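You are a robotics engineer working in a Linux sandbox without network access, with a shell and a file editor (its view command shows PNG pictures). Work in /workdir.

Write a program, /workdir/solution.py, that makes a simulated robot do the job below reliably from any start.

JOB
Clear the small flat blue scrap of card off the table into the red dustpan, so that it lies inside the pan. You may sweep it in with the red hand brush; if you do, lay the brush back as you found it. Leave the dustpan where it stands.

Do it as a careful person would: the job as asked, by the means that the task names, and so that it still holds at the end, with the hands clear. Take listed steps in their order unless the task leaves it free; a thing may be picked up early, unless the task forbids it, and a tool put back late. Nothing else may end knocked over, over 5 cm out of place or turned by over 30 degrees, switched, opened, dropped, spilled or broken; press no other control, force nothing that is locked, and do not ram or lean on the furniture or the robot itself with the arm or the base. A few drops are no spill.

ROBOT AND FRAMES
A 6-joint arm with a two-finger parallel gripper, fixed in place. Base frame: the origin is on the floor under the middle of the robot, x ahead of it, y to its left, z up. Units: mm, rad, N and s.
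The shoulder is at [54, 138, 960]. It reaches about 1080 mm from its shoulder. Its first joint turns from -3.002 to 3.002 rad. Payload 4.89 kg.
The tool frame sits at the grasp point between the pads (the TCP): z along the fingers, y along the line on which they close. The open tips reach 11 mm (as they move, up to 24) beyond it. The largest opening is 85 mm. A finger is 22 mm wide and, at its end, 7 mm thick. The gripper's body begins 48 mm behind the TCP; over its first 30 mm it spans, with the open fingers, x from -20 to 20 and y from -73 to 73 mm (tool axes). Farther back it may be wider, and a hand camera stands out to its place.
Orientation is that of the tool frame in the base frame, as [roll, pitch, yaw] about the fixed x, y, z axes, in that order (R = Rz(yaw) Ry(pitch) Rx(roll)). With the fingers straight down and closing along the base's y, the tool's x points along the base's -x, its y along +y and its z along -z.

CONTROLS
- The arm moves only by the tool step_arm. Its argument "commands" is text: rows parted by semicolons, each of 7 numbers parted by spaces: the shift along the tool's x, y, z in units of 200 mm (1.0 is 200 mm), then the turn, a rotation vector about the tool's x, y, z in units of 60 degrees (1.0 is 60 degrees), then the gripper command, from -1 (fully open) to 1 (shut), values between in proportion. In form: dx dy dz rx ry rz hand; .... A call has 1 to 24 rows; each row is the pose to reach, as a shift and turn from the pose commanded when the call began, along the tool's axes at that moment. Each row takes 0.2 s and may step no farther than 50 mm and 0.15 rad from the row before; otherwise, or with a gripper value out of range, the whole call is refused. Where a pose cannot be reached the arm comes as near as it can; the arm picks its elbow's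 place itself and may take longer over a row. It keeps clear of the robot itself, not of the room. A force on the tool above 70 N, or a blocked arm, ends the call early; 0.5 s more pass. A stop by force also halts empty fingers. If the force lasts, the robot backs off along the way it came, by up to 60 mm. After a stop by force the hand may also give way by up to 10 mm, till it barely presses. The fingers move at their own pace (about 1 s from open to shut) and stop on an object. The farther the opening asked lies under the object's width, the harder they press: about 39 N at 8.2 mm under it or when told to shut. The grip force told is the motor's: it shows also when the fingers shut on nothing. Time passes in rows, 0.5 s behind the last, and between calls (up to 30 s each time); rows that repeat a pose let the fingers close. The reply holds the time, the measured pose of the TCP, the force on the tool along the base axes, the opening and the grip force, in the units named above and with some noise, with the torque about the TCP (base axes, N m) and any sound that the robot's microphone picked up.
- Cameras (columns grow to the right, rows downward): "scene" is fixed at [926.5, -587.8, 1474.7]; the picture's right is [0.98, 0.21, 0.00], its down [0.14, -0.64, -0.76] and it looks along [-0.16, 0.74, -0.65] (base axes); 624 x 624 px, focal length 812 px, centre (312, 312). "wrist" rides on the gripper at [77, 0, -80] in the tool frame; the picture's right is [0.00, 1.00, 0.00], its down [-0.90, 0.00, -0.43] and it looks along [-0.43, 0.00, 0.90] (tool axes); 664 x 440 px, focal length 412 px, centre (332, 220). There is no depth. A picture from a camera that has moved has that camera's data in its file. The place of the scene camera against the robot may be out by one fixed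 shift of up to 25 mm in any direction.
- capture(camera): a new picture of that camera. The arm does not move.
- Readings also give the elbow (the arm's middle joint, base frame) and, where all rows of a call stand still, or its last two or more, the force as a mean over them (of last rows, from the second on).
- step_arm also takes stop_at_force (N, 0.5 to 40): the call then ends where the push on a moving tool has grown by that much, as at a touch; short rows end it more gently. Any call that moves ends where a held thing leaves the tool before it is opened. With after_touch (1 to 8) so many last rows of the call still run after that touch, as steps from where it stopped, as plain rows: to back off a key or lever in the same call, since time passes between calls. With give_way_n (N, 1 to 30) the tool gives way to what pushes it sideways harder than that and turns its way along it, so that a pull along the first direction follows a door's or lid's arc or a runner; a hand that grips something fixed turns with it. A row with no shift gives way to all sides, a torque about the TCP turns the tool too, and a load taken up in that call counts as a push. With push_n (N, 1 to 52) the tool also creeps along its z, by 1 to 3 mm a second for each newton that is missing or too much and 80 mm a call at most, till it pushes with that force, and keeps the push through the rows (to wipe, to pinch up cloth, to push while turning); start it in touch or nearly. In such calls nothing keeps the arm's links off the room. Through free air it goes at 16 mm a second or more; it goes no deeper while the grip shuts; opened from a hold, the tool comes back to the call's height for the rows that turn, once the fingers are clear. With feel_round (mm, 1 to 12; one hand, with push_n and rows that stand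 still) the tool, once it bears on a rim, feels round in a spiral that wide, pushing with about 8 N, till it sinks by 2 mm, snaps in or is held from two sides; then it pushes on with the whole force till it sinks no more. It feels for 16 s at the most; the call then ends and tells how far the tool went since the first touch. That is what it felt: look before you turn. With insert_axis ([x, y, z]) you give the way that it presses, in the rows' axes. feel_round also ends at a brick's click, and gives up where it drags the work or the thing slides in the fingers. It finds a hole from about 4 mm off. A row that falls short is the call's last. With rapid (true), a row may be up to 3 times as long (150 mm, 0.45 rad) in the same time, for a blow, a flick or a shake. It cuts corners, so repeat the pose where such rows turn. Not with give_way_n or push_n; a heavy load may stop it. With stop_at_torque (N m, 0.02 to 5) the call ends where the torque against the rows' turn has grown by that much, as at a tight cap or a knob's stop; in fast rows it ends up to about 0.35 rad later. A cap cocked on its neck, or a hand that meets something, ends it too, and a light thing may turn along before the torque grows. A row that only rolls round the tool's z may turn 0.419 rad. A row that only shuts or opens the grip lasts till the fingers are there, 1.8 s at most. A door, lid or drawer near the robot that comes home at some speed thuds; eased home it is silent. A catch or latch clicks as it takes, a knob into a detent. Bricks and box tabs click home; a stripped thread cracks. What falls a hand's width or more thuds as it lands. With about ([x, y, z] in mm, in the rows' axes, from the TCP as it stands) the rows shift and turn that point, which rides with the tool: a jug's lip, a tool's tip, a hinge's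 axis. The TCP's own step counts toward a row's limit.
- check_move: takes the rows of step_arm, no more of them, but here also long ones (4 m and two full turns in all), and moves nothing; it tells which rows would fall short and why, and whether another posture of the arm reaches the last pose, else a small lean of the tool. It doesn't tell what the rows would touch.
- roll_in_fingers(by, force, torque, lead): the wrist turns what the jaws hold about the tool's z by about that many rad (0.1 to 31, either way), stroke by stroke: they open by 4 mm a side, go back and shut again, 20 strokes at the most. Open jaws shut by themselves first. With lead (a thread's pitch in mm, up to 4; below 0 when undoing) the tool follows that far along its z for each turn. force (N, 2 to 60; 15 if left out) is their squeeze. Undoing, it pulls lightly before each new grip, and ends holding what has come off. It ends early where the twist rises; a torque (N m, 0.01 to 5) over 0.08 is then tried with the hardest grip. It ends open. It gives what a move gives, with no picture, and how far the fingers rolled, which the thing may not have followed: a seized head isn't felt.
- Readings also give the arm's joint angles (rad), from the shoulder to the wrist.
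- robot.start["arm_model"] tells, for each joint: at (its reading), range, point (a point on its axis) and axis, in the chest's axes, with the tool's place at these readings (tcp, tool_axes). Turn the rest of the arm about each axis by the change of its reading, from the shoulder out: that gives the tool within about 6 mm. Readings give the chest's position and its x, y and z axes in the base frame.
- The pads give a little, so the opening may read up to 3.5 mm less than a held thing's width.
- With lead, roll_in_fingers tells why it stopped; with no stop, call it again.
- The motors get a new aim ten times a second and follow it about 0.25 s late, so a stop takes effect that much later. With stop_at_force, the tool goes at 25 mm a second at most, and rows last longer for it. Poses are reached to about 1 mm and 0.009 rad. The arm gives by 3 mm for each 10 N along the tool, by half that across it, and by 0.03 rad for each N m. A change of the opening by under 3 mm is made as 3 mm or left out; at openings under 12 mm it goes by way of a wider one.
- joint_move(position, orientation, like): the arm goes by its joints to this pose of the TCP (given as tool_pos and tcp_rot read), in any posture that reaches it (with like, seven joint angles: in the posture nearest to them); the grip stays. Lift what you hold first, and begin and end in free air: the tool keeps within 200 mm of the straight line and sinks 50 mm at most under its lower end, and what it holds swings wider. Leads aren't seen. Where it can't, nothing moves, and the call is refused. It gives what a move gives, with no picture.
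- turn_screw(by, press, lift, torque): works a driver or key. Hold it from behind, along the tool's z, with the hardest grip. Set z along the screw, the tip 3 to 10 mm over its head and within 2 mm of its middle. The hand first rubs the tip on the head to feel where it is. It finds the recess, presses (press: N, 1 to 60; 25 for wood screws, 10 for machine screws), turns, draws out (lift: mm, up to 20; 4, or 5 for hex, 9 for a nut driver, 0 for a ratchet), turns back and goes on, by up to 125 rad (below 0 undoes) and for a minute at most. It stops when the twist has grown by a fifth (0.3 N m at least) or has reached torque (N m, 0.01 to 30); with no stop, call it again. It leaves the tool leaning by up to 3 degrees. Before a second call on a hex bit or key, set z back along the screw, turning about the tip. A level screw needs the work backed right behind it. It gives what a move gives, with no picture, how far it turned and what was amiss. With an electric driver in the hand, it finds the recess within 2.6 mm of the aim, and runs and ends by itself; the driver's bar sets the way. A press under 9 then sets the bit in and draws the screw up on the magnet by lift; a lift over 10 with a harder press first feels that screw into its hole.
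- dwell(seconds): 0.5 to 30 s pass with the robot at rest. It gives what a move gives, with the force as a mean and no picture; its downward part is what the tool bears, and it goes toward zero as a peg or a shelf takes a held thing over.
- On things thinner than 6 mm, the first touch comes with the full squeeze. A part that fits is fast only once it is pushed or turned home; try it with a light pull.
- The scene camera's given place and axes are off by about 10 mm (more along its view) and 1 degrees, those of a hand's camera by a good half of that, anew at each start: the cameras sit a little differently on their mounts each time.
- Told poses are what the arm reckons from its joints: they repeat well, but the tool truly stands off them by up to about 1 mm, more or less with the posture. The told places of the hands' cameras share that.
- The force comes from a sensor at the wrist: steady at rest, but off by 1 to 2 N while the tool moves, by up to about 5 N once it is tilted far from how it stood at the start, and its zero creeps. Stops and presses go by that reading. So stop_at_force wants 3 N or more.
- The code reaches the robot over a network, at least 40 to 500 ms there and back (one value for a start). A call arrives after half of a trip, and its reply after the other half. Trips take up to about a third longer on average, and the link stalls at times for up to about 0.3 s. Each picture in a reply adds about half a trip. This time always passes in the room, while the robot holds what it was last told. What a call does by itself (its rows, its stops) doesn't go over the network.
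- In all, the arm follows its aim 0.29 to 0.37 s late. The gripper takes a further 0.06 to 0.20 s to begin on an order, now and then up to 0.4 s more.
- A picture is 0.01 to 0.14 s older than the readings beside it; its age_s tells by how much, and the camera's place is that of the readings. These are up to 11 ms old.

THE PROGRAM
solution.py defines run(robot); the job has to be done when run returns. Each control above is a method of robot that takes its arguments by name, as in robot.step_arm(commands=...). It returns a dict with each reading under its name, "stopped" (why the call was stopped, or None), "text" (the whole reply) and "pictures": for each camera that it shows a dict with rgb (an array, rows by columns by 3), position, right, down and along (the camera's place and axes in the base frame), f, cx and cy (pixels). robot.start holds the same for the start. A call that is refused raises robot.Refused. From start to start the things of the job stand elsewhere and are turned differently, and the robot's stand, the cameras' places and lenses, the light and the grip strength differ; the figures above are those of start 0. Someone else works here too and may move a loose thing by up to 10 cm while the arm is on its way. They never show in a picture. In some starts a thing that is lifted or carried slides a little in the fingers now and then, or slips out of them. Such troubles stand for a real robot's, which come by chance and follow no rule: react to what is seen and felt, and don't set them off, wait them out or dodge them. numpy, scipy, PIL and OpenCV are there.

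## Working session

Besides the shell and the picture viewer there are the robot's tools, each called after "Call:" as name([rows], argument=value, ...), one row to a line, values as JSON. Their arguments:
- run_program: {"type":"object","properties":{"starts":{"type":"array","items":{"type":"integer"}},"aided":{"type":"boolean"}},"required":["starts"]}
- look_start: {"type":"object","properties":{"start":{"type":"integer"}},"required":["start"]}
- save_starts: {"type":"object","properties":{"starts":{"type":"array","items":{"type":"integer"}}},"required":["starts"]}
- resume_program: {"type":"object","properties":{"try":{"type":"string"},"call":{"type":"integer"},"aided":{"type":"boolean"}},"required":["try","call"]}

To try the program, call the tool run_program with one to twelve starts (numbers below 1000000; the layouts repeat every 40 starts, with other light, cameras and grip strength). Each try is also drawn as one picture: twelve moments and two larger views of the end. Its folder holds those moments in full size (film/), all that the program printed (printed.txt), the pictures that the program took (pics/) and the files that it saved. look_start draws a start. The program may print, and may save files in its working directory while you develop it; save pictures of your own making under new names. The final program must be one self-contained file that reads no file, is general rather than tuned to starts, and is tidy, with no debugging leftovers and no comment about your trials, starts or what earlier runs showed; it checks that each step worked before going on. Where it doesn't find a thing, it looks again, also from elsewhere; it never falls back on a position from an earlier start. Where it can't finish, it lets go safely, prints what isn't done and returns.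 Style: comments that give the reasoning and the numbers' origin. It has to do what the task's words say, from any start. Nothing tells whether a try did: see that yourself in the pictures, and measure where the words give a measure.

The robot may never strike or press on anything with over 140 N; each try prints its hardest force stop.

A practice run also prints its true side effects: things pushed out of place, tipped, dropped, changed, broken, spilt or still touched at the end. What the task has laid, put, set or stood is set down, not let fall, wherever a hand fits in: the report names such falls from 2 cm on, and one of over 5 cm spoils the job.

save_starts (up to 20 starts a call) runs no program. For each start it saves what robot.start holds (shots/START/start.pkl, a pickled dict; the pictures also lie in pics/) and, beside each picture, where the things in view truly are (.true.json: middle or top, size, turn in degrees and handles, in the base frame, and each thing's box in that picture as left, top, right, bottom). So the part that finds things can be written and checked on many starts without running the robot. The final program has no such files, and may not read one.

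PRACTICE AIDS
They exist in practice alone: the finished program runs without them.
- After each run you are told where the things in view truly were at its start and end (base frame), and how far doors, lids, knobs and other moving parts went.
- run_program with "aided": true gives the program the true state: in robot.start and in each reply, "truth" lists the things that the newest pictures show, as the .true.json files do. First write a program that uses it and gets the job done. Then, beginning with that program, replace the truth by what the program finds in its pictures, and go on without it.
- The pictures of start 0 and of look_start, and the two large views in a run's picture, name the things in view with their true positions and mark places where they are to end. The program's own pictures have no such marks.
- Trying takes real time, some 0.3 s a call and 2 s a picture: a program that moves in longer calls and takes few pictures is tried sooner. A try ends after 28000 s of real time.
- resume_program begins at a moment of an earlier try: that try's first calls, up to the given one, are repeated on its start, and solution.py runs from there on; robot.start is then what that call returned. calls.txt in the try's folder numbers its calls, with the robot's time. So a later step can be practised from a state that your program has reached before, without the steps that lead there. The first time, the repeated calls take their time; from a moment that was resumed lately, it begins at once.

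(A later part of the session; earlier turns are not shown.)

View /tmp/a.png

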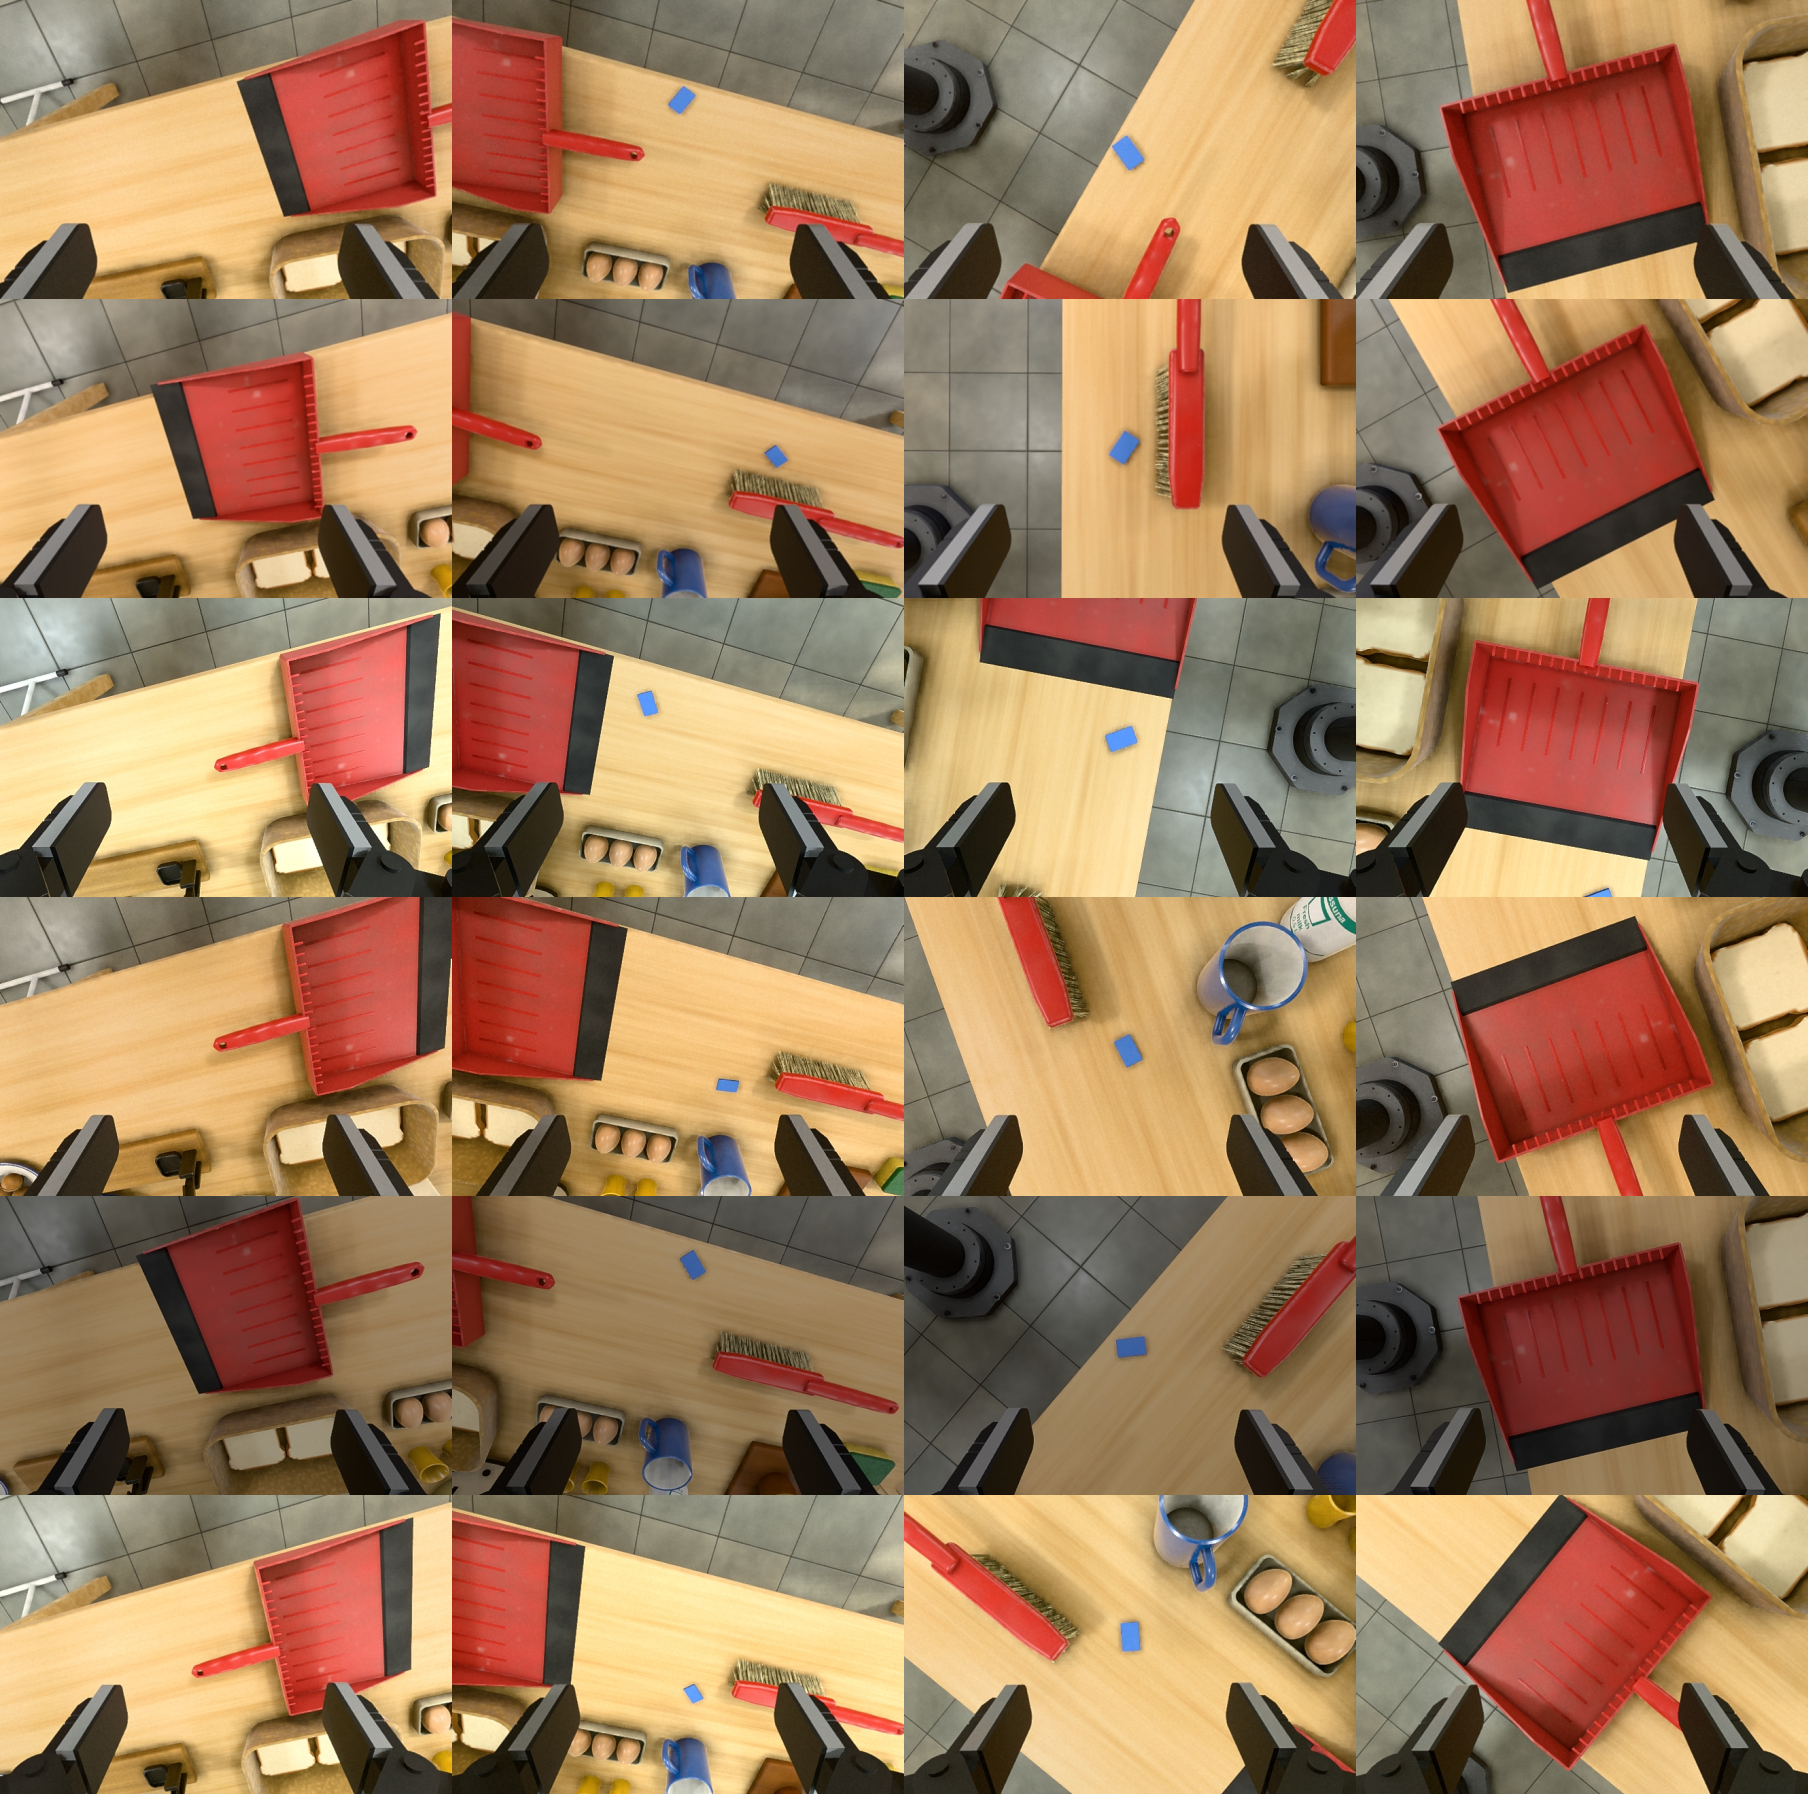

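```bash
cd /workdir; cat > /tmp/cal.py <<'EOF'
import pickle,cv2,numpy as np,glob
from scipy.spatial.transform import Rotation as Rot
from scipy.optimize import least_squares
np.set_printoptions(precision=2,suppress=True,linewidth=200)
IDS=[1,4,5,7,8,9,11,13,14,18,22,27]
def tips(rgbs):
    ch=np.max([cv2.GaussianBlur(r,(0,0),0.8).astype(np.float32).__array__().max(2)-cv2.GaussianBlur(r,(0,0),0.8).min(2) for r in rgbs],0)
    m=(ch<0.5*np.median(ch[220:])).astype(np.uint8)
    m=cv2.morphologyEx(m,cv2.MORPH_OPEN,np.ones((5,5),np.uint8))
    n,lab=cv2.connectedComponents(m); out=[]
    for side in (slice(0,332),slice(332,None)):
        b=lab[-1,side]; k=np.bincount(b[b>0]).argmax(); v,u=np.nonzero(lab==k)
        top=v.min(); near=v<top+60
        out+=[top,u[near].max()+1 if side.start==0 else u[near].min()]
    return np.array(out,float)
DIRS=np.array([[np.cos(a),np.sin(a)] for a in np.arange(16)*np.pi/8])
def proj(P,pos,A,f=412.3):
    q=(P-pos)@A; return q[:,:2]/q[:,2:]*f+[332,220]
def box(c,yaw):
    g=np.array([[a*17.2,b*10.7,z*2] for a in(-1,1) for b in(-1,1) for z in(-1,1)])
    return g@Rot.from_euler('z',yaw).as_matrix().T+c
res=[]
for i in IDS:
    d=pickle.load(open(f'data/{i}.pkl','rb')); V=d['views']; t=[x for x in d['truth'] if 'mat' in x['name']][0]
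    f=tips([v['pic']['rgb'] for v in V[:3]]); f2=tips([v['pic']['rgb'] for v in V])
    B=box(np.array(t['centre']),np.radians(t['yaw'])); obs=[]
    for v in V:
        p=v['pic']; A=np.array([p['right'],p['down'],p['along']]).T; uv=proj(B,p['position'],A).mean(0)
        r=p['rgb'].astype(float); m=((r[...,2]-r[...,0])>0.15*r[...,2]+8).astype(np.uint8)
        n,lab,st,ce=cv2.connectedComponentsWithStats(m)
        for k in range(1,n):
            if st[k,4]>100 and np.linalg.norm(ce[k]-uv)<30 and st[k,0]>0 and st[k,1]>0 and st[k,0]+st[k,2]<664 and st[k,1]+st[k,3]<440:
                vv,uu=np.nonzero(lab==k); obs.append((p['position'],A,(np.c_[uu,vv]+.5)@DIRS.T))
    def r(x):
        o=[]
        for pos,A,s in obs:
            o+=list((proj(B,pos+A@x[:3],A@Rot.from_rotvec(x[3:6]/1000).as_matrix())@DIRS.T).max(0)-s.max(0)-x[6])
        return np.r_[o,x[:3]/3,x[3:6]/5]
    s=least_squares(r,np.zeros(7))
    v=V[1];R=Rot.from_euler('xyz',v['tcp_rot']).as_matrix(); p=v['pic']; A=np.array([p['right'],p['down'],p['along']]).T
    pos=R.T@(p['position']-v['tool_pos']); A=R.T@A
    P=np.array([[11,-45,10],[-10,-42.5,10],[11,45,10],[-10,42.5,10]],float)
    def feat(x):
        u=proj(P,pos+A@x[:3],A@Rot.from_rotvec(x[3:6]/1000).as_matrix()); return np.array([u[0,1],u[1,0],u[2,1],u[3,0]])
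    print(i,f,np.abs(f-f2).max(),len(obs),s.x,'rms %.2f'%np.std(s.fun),'raw',f-feat(np.zeros(6)),'cal',f-feat(s.x))
    res.append(f-feat(s.x))
print(np.mean(res,0),np.std(res,0))
EOF
python3 /tmp/cal.py
```

```text
1 [310. 158. 313. 466.] 0.0 3 [ 3.54 -3.53  0.42 -3.48 11.73 -7.21  1.16] rms 0.77 raw [ 13.02 -32.33  16.46 -20.31] cal [  1.72 -13.06   3.57  -1.86]
4 [329. 142. 330. 497.] 0.0 3 [ 2.52 -2.27 14.56  8.53 -2.76 -1.42  1.01] rms 1.03 raw [ 34.51 -36.69  34.97  21.17] cal [ 9.84 -5.54  9.38  9.38]
5 [345. 183. 343. 494.] 1.0 3 [ -5.41 -10.16   5.02   2.35   7.15   8.95   1.11] rms 0.88 raw [51.51  1.58 48.85 14.39] cal [  4.67  -9.7    5.88 -10.35]
7 [301. 182. 302. 488.] 0.0 3 [-3.07 -2.85 -1.76 -4.92  8.8  -6.44  1.27] rms 0.90 raw [ 3.35 -6.43  5.27  1.17] cal [ -3.25 -14.47  -2.88  -1.79]
8 [302. 157. 303. 468.] 0.0 2 [ 3.71 -3.13  0.17 -3.32  5.52  7.83  1.14] rms 0.65 raw [  1.1  -33.9    3.17 -17.05] cal [-10.96 -19.62  -5.82  -2.89]
9 [271. 163. 273. 452.] 0.0 3 [  0.8    8.02  -5.37 -12.35  24.84  -3.44   0.71] rms 1.11 raw [-38.43 -23.02 -36.08 -28.58] cal [ -0.38 -15.21   1.86  -7.35]
11 [304. 201. 306. 475.] 0.0 3 [-2.95 -1.42 -8.88 -2.81  4.24 -5.54  1.52] rms 0.79 raw [ 2.11 19.67  3.67 -0.52] cal [5.21 2.27 5.33 2.79]
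13 [321. 175. 320. 475.] 1.0 3 [ 3.82 -2.03  2.35  7.32 -2.93  0.38  1.34] rms 0.59 raw [20.37 -5.42 19.69 -0.12] cal [ 7.72 10.15  6.96  8.75]
14 [312. 190. 314. 486.] 1.0 3 [-5.75 -4.39  3.28 -6.01  9.9   2.72  1.14] rms 0.83 raw [14.88  1.93 16.88  2.16] cal [ -2.69 -10.78   1.05 -17.97]
18 [289. 195. 289. 463.] 1.0 4 [  0.25   3.43 -13.91   2.35   2.21   0.97   1.19] rms 0.67 raw [-11.44  10.13 -11.12 -18.48] cal [ 7.99 -3.63  8.65 -1.16]
22 [322. 177. 322. 477.] 0.0 3 [  1.47 -10.54  -0.02 -18.31  -2.44   3.27   1.12] rms 0.97 raw [17.32 -5.88 17.98 -0.94] cal [-14.53  -3.7  -12.96   3.6 ]
27 [279. 187. 276. 475.] 0.0 3 [  1.23   2.08  -2.81 -17.02  -2.88  11.66   1.22] rms 0.74 raw [-24.22   1.3  -26.69  -6.13] cal [-9.14 -1.55 -7.96 -0.57]
[-0.32 -7.07  1.09 -1.62] [7.66 8.04 6.77 7.39]
```

```bash
cd /workdir; python3 - <<'EOF'
src=open('/tmp/cal.py').read()
exec(src[:src.index('res=[]')])
S=[]
for i in IDS:
    d=pickle.load(open(f'data/{i}.pkl','rb')); V=d['views']; t=[x for x in d['truth'] if 'mat' in x['name']][0]
    f=tips([v['pic']['rgb'] for v in V[:3]])
    B=box(np.array(t['centre']),np.radians(t['yaw'])); obs=[]
    for v in V:
        p=v['pic']; A=np.array([p['right'],p['down'],p['along']]).T; uv=proj(B,p['position'],A).mean(0)
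        r=cv2.GaussianBlur(p['rgb'],(0,0),0.6).astype(float); m=((r[...,2]-r[...,0])>0.15*r[...,2]+8).astype(np.uint8)
        n,lab,st,ce=cv2.connectedComponentsWithStats(m)
        for k in range(1,n):
            if st[k,4]>100 and np.linalg.norm(ce[k]-uv)<30 and st[k,0]>0 and st[k,1]>0 and st[k,0]+st[k,2]<664 and st[k,1]+st[k,3]<440:
                vv,uu=np.nonzero(lab==k); obs.append((p['position'],A,((np.c_[uu,vv]+.5)@DIRS.T).max(0)))
    v=V[1];R=Rot.from_euler('xyz',v['tcp_rot']).as_matrix(); p=v['pic']; A=np.array([p['right'],p['down'],p['along']]).T
    S.append((i,f,t,obs,R.T@(p['position']-v['tool_pos']),R.T@A))
def cam(pos,A,x): return pos+A@x[:3],A@Rot.from_rotvec(x[3:6]/1000).as_matrix()
def rs(s,x,g,c,yaw,use=True):
    i,f,t,obs,pos,A=s
    P=np.array([[g[0],-45,g[2]],[-10,-g[1],g[2]],[g[0],45,g[2]],[-10,g[1],g[2]]],float)
    u=proj(P,*cam(pos,A,x)); o=list(np.array([u[0,1],u[1,0],u[2,1],u[3,0]])-f)
    if use:
      for pos,A,su in obs: o+=list(((proj(box(c,yaw),*cam(pos,A,x))@DIRS.T).max(0)-su-1.2)*0.4)
    return np.r_[o,x[:3]/[4,4,8],x[3:6]/9]
sol=least_squares(lambda X:np.concatenate([rs(s,X[3+6*k:9+6*k],X[:3],np.array(s[2]['centre']),np.radians(s[2]['yaw'])) for k,s in enumerate(S)]),np.r_[11,42.5,10,np.zeros(6*len(S))])
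g=sol.x[:3];print(g,np.std(sol.fun))
for k,s in enumerate(S):
    c=np.array(s[2]['centre']); yaw=np.radians(s[2]['yaw'])
    x=least_squares(lambda x:rs(s,x,g,c,yaw,False),np.zeros(6)).x
    a=least_squares(lambda y:rs(s,x,g,y[:3],y[3]),np.r_[c,yaw]).x
    b=least_squares(lambda y:rs(s,y[4:],g,y[:3],y[3]),np.r_[c,yaw,x]).x
    print(s[0],sol.x[3+6*k:9+6*k].round(0),'tips only',a[:3]-c,'bundle',b[:3]-c,round(np.degrees(b[3]-yaw),1))
EOF
```

```text
[22.95 38.14 -6.9 ] 0.4751754874010929
1 [ 5. -3.  1. -2.  9. -9.] tips only [ 0.32 -0.57 -4.3 ] bundle [ 0.9  -0.82 -0.86] 0.6
4 [ 1. -3. 14.  6.  0. -1.] tips only [ 0.61 -0.57  3.65] bundle [ 0.63 -0.19  3.97] -0.0
5 [ -1. -10.   1.   2.  -5.   8.] tips only [ 0.22  0.96 -0.52] bundle [ 0.91 -1.56  2.52] 0.6
7 [ 0. -1. -1.  1.  3. -6.] tips only [ 1.48 -0.85 -2.13] bundle [ 1.57 -1.2  -0.71] -0.1
8 [ 6.  1.  2.  5. -0. -3.] tips only [ 0.55 -2.02  1.86] bundle [ 0.09 -2.35  0.01] -0.0
9 [  5.   7.  -5. -15.  16.  -6.] tips only [ 0.25 -3.42 -8.14] bundle [-1.16 -1.5  -1.31] -1.9
11 [ -4.  -3. -10.  -7.   6.  -5.] tips only [-0.65 -2.17 -4.98] bundle [-0.14 -0.01 -2.76] -1.2
13 [ 1. -4. -1.  4.  1.  1.] tips only [-1.26  0.02  3.08] bundle [-1.39  0.58  4.35] 0.9
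14 [ 0. -5. -2. -9. -7. -1.] tips only [-2.88  1.37 -0.85] bundle [ 0.84 -2.09  0.05] -0.1
18 [  1.  -0. -14.  -6.   1.   0.] tips only [-1.54 -0.57 -0.18] bundle [-0.14 -0.82 -1.49] 0.0
22 [ 1. -4. -1. -2. -2.  1.] tips only [-1.31  0.88 -2.33] bundle [-1.98  1.3   1.03] 1.1
27 [  2.   4.  -5. -12.  -5.   9.] tips only [-0.24  2.61 -5.58] bundle [-0.96  0.05 -0.29] 0.6
```

```bash
cd /workdir; cat > /tmp/cal2.py <<'EOF'
src=open('/tmp/cal.py').read()
exec(src[:src.index('res=[]')])
from scipy.optimize import minimize
S=[];D=[]
for i in IDS:
    d=pickle.load(open(f'data/{i}.pkl','rb')); V=d['views']; t=[x for x in d['truth'] if 'mat' in x['name']][0]; D.append(d)
    f=tips([v['pic']['rgb'] for v in V[:3]])
    B=box(np.array(t['centre']),np.radians(t['yaw'])); obs=[]
    for v in V:
        p=v['pic']; A=np.array([p['right'],p['down'],p['along']]).T; uv=proj(B,p['position'],A).mean(0)
        r=cv2.GaussianBlur(p['rgb'],(0,0),0.6).astype(float); m=((r[...,2]-r[...,0])>0.25*r[...,2]+5).astype(np.uint8)
        n,lab,st,ce=cv2.connectedComponentsWithStats(m)
        for k in range(1,n):
            if st[k,4]>100 and np.linalg.norm(ce[k]-uv)<30 and st[k,0]>0 and st[k,1]>0 and st[k,0]+st[k,2]<664 and st[k,1]+st[k,3]<440:
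                vv,uu=np.nonzero(lab==k); obs.append((p['position'],A,((np.c_[uu,vv]+.5)@DIRS.T).max(0)))
    v=V[1];R=Rot.from_euler('xyz',v['tcp_rot']).as_matrix(); p=v['pic']; A=np.array([p['right'],p['down'],p['along']]).T
    S.append((i,f,t,obs,R.T@(p['position']-v['tool_pos']),R.T@A))
def cam(pos,A,x): return pos+A@x[:3],A@Rot.from_rotvec(x[3:6]/1000).as_matrix()
def rs(s,x,g,c,yaw,use=True):
    i,f,t,obs,pos,A=s
    P=np.array([[g[0],-45,8],[-10,-g[1],9],[g[0],45,8],[-10,g[1],9]],float)
    u=proj(P,*cam(pos,A,x)); o=list(np.array([u[0,1],u[1,0],u[2,1],u[3,0]])-f)
    if use:
      for pos,A,su in obs: o+=list(((proj(box(c,yaw),*cam(pos,A,x))@DIRS.T).max(0)-su-g[2])*0.4)
    return np.r_[o,x[:3]/[4,4,8],x[3:6]/8]
sol=least_squares(lambda X:np.concatenate([rs(s,X[3+6*k:9+6*k],X[:3],np.array(s[2]['centre']),np.radians(s[2]['yaw'])) for k,s in enumerate(S)]),np.r_[11,42.5,1.2,np.zeros(6*len(S))])
g=sol.x[:3];print(g,np.std(sol.fun))
PV=[]
for k,s in enumerate(S):
    c=np.array(s[2]['centre']); yaw=np.radians(s[2]['yaw'])
    x=least_squares(lambda x:rs(s,x,g,c,yaw,False),np.zeros(6)).x
    a=least_squares(lambda y:rs(s,x,g,y[:3],y[3]),np.r_[c,yaw]).x
    print(s[0],a[:3]-c,end=' ')
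    pan=[t for t in D[k]['truth'] if 'top' in t][0]
    fing=np.max([v['pic']['rgb'].max(2).astype(int)-v['pic']['rgb'].min(2) for v in D[k]['views']],0)<40
    for j in (0,1,4):
        p=D[k]['views'][j]['pic']; h=cv2.cvtColor(cv2.GaussianBlur(p['rgb'],(0,0),.8).astype(np.float32)/255,cv2.COLOR_RGB2HSV)
        red=((h[...,0]<15)|(h[...,0]>335))&(h[...,1]>.3)&(h[...,2]>.15)
        lip=(~red)&(h[...,2]<0.4*np.percentile(h[...,2],80))
        PV.append((cam(p['position'],np.array([p['right'],p['down'],p['along']]).T,sol.x[3+6*k:9+6*k]),pan,np.where(fing,0,2.*red-1).astype(np.float32),np.where(fing,0,2.*lip-1).astype(np.float32)))
def parts(q):
    ab,w,wt,h,ak,af,al,h0,h1,hw,abt,wl=q
    sym=lambda L:np.array([[a,s*b,z] for a,b,z in L for s in(-1,1)])
    return sym([(ab,w,0),(abt,wt,h),(ak,wt,h),(af,wl,3)]),sym([(abt,hw,h0-6),(abt,hw,h0+6),(-207,hw-2,h1-5),(-207,hw-2,h1+5)]),sym([(al,wl-2,3),(133.5,wl-2,0)])
def cost(q):
    tot=0
    for (pos,A),pan,red,lip in PV:
        R=Rot.from_euler('z',pan['yaw'],degrees=True).as_matrix(); o=np.r_[pan['top'][:2],860]
        m=np.zeros((440,664),np.uint8); l=m.copy()
        for k,P in enumerate(parts(q)):
            hh=cv2.convexHull(np.round((proj(P@R.T+o,pos,A)-.5)*16).astype(np.int32))
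            if k==2: cv2.fillConvexPoly(l,hh,1,8,4)
            cv2.fillConvexPoly(m,hh,int(k<2),8,4)
        tot+=cv2.sumElems(red*m)[0]+cv2.sumElems(lip*l)[0]
    return -tot/len(PV)
q=np.array([-78,118,122,52,-20,122,95,48,58,11,-80,122.]);c=cost(q)
for st in (4,4,2,2,1,1,.5):
    for j in range(len(q)):
        for s in (st,-st):
            while True:
                r=q.copy(); r[j]+=s; c2=cost(r)
                if c2<c: q,c=r,c2
                else: break
print('\n',dict(zip('ab,w,wt,h,ak,af,al,h0,h1,hw,abt,wl'.split(','),q.tolist())),c)
EOF
python3 /tmp/cal2.py
python3 - <<'EOF'
# gripper outline seen by the scene camera, with a 20 mm grid in the tool's x-z plane
import pickle,cv2,numpy as np
from scipy.spatial.transform import Rotation as Rot
out=[]
for i in (17,12,1):
    s=pickle.load(open(f'/workdir/shots/{i}/start.pkl','rb')); p=s['pictures']['scene']; R=Rot.from_euler('xyz',s['tcp_rot']).as_matrix()
    A=np.array([p['right'],p['down'],p['along']]).T
    pr=lambda P:(lambda q:q[:2]/q[2]*p['f']+312)((R@np.array(P,float)+s['tool_pos']-p['position'])@A)
    c=pr([0,0,-60]); M=np.array([[2,0,260-2*c[0]],[0,2,260-2*c[1]]]); im=cv2.warpAffine(cv2.convertScaleAbs(p['rgb'],alpha=2),M,(520,520))
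    for x in range(-100,101,20):
        for z in range(-160,21,20):
            u=M@np.r_[pr([x,0,z] if i!=1 else [0,x,z]),1]; cv2.circle(im,tuple(int(v) for v in u),2,(255,0,0) if x==0 or z==0 else (0,255,0),-1)
    out.append(im)
cv2.imwrite('/tmp/a.png',np.hstack(out)[...,::-1])
EOF
```

```text
[11.47 43.26  1.46] 0.4881353972554122
1 [ 0.54 -0.35 -4.77] 4 [ 1.11 -0.27  1.65] 5 [-0.07  1.61 -3.65] 7 [ 1.55 -1.42 -1.51] 8 [ 0.86 -2.15  2.78] 9 [ 0.09 -2.56 -5.61] 11 [-1.   -2.49 -4.19] 13 [-0.94  0.39  1.98] 14 [-2.99  1.21 -1.02] 18 [-1.55 -0.31  1.08] 22 [-1.32  0.63 -3.05] 27 [-1.    1.55 -1.96] 
 {'ab': -75.0, 'w': 123.0, 'wt': 121.0, 'h': 49.5, 'ak': -32.0, 'af': 121.5, 'al': 90.0, 'h0': 41.0, 'h1': 51.0, 'hw': 10.5, 'abt': -82.0, 'wl': 121.5} -64105.583333333336
```

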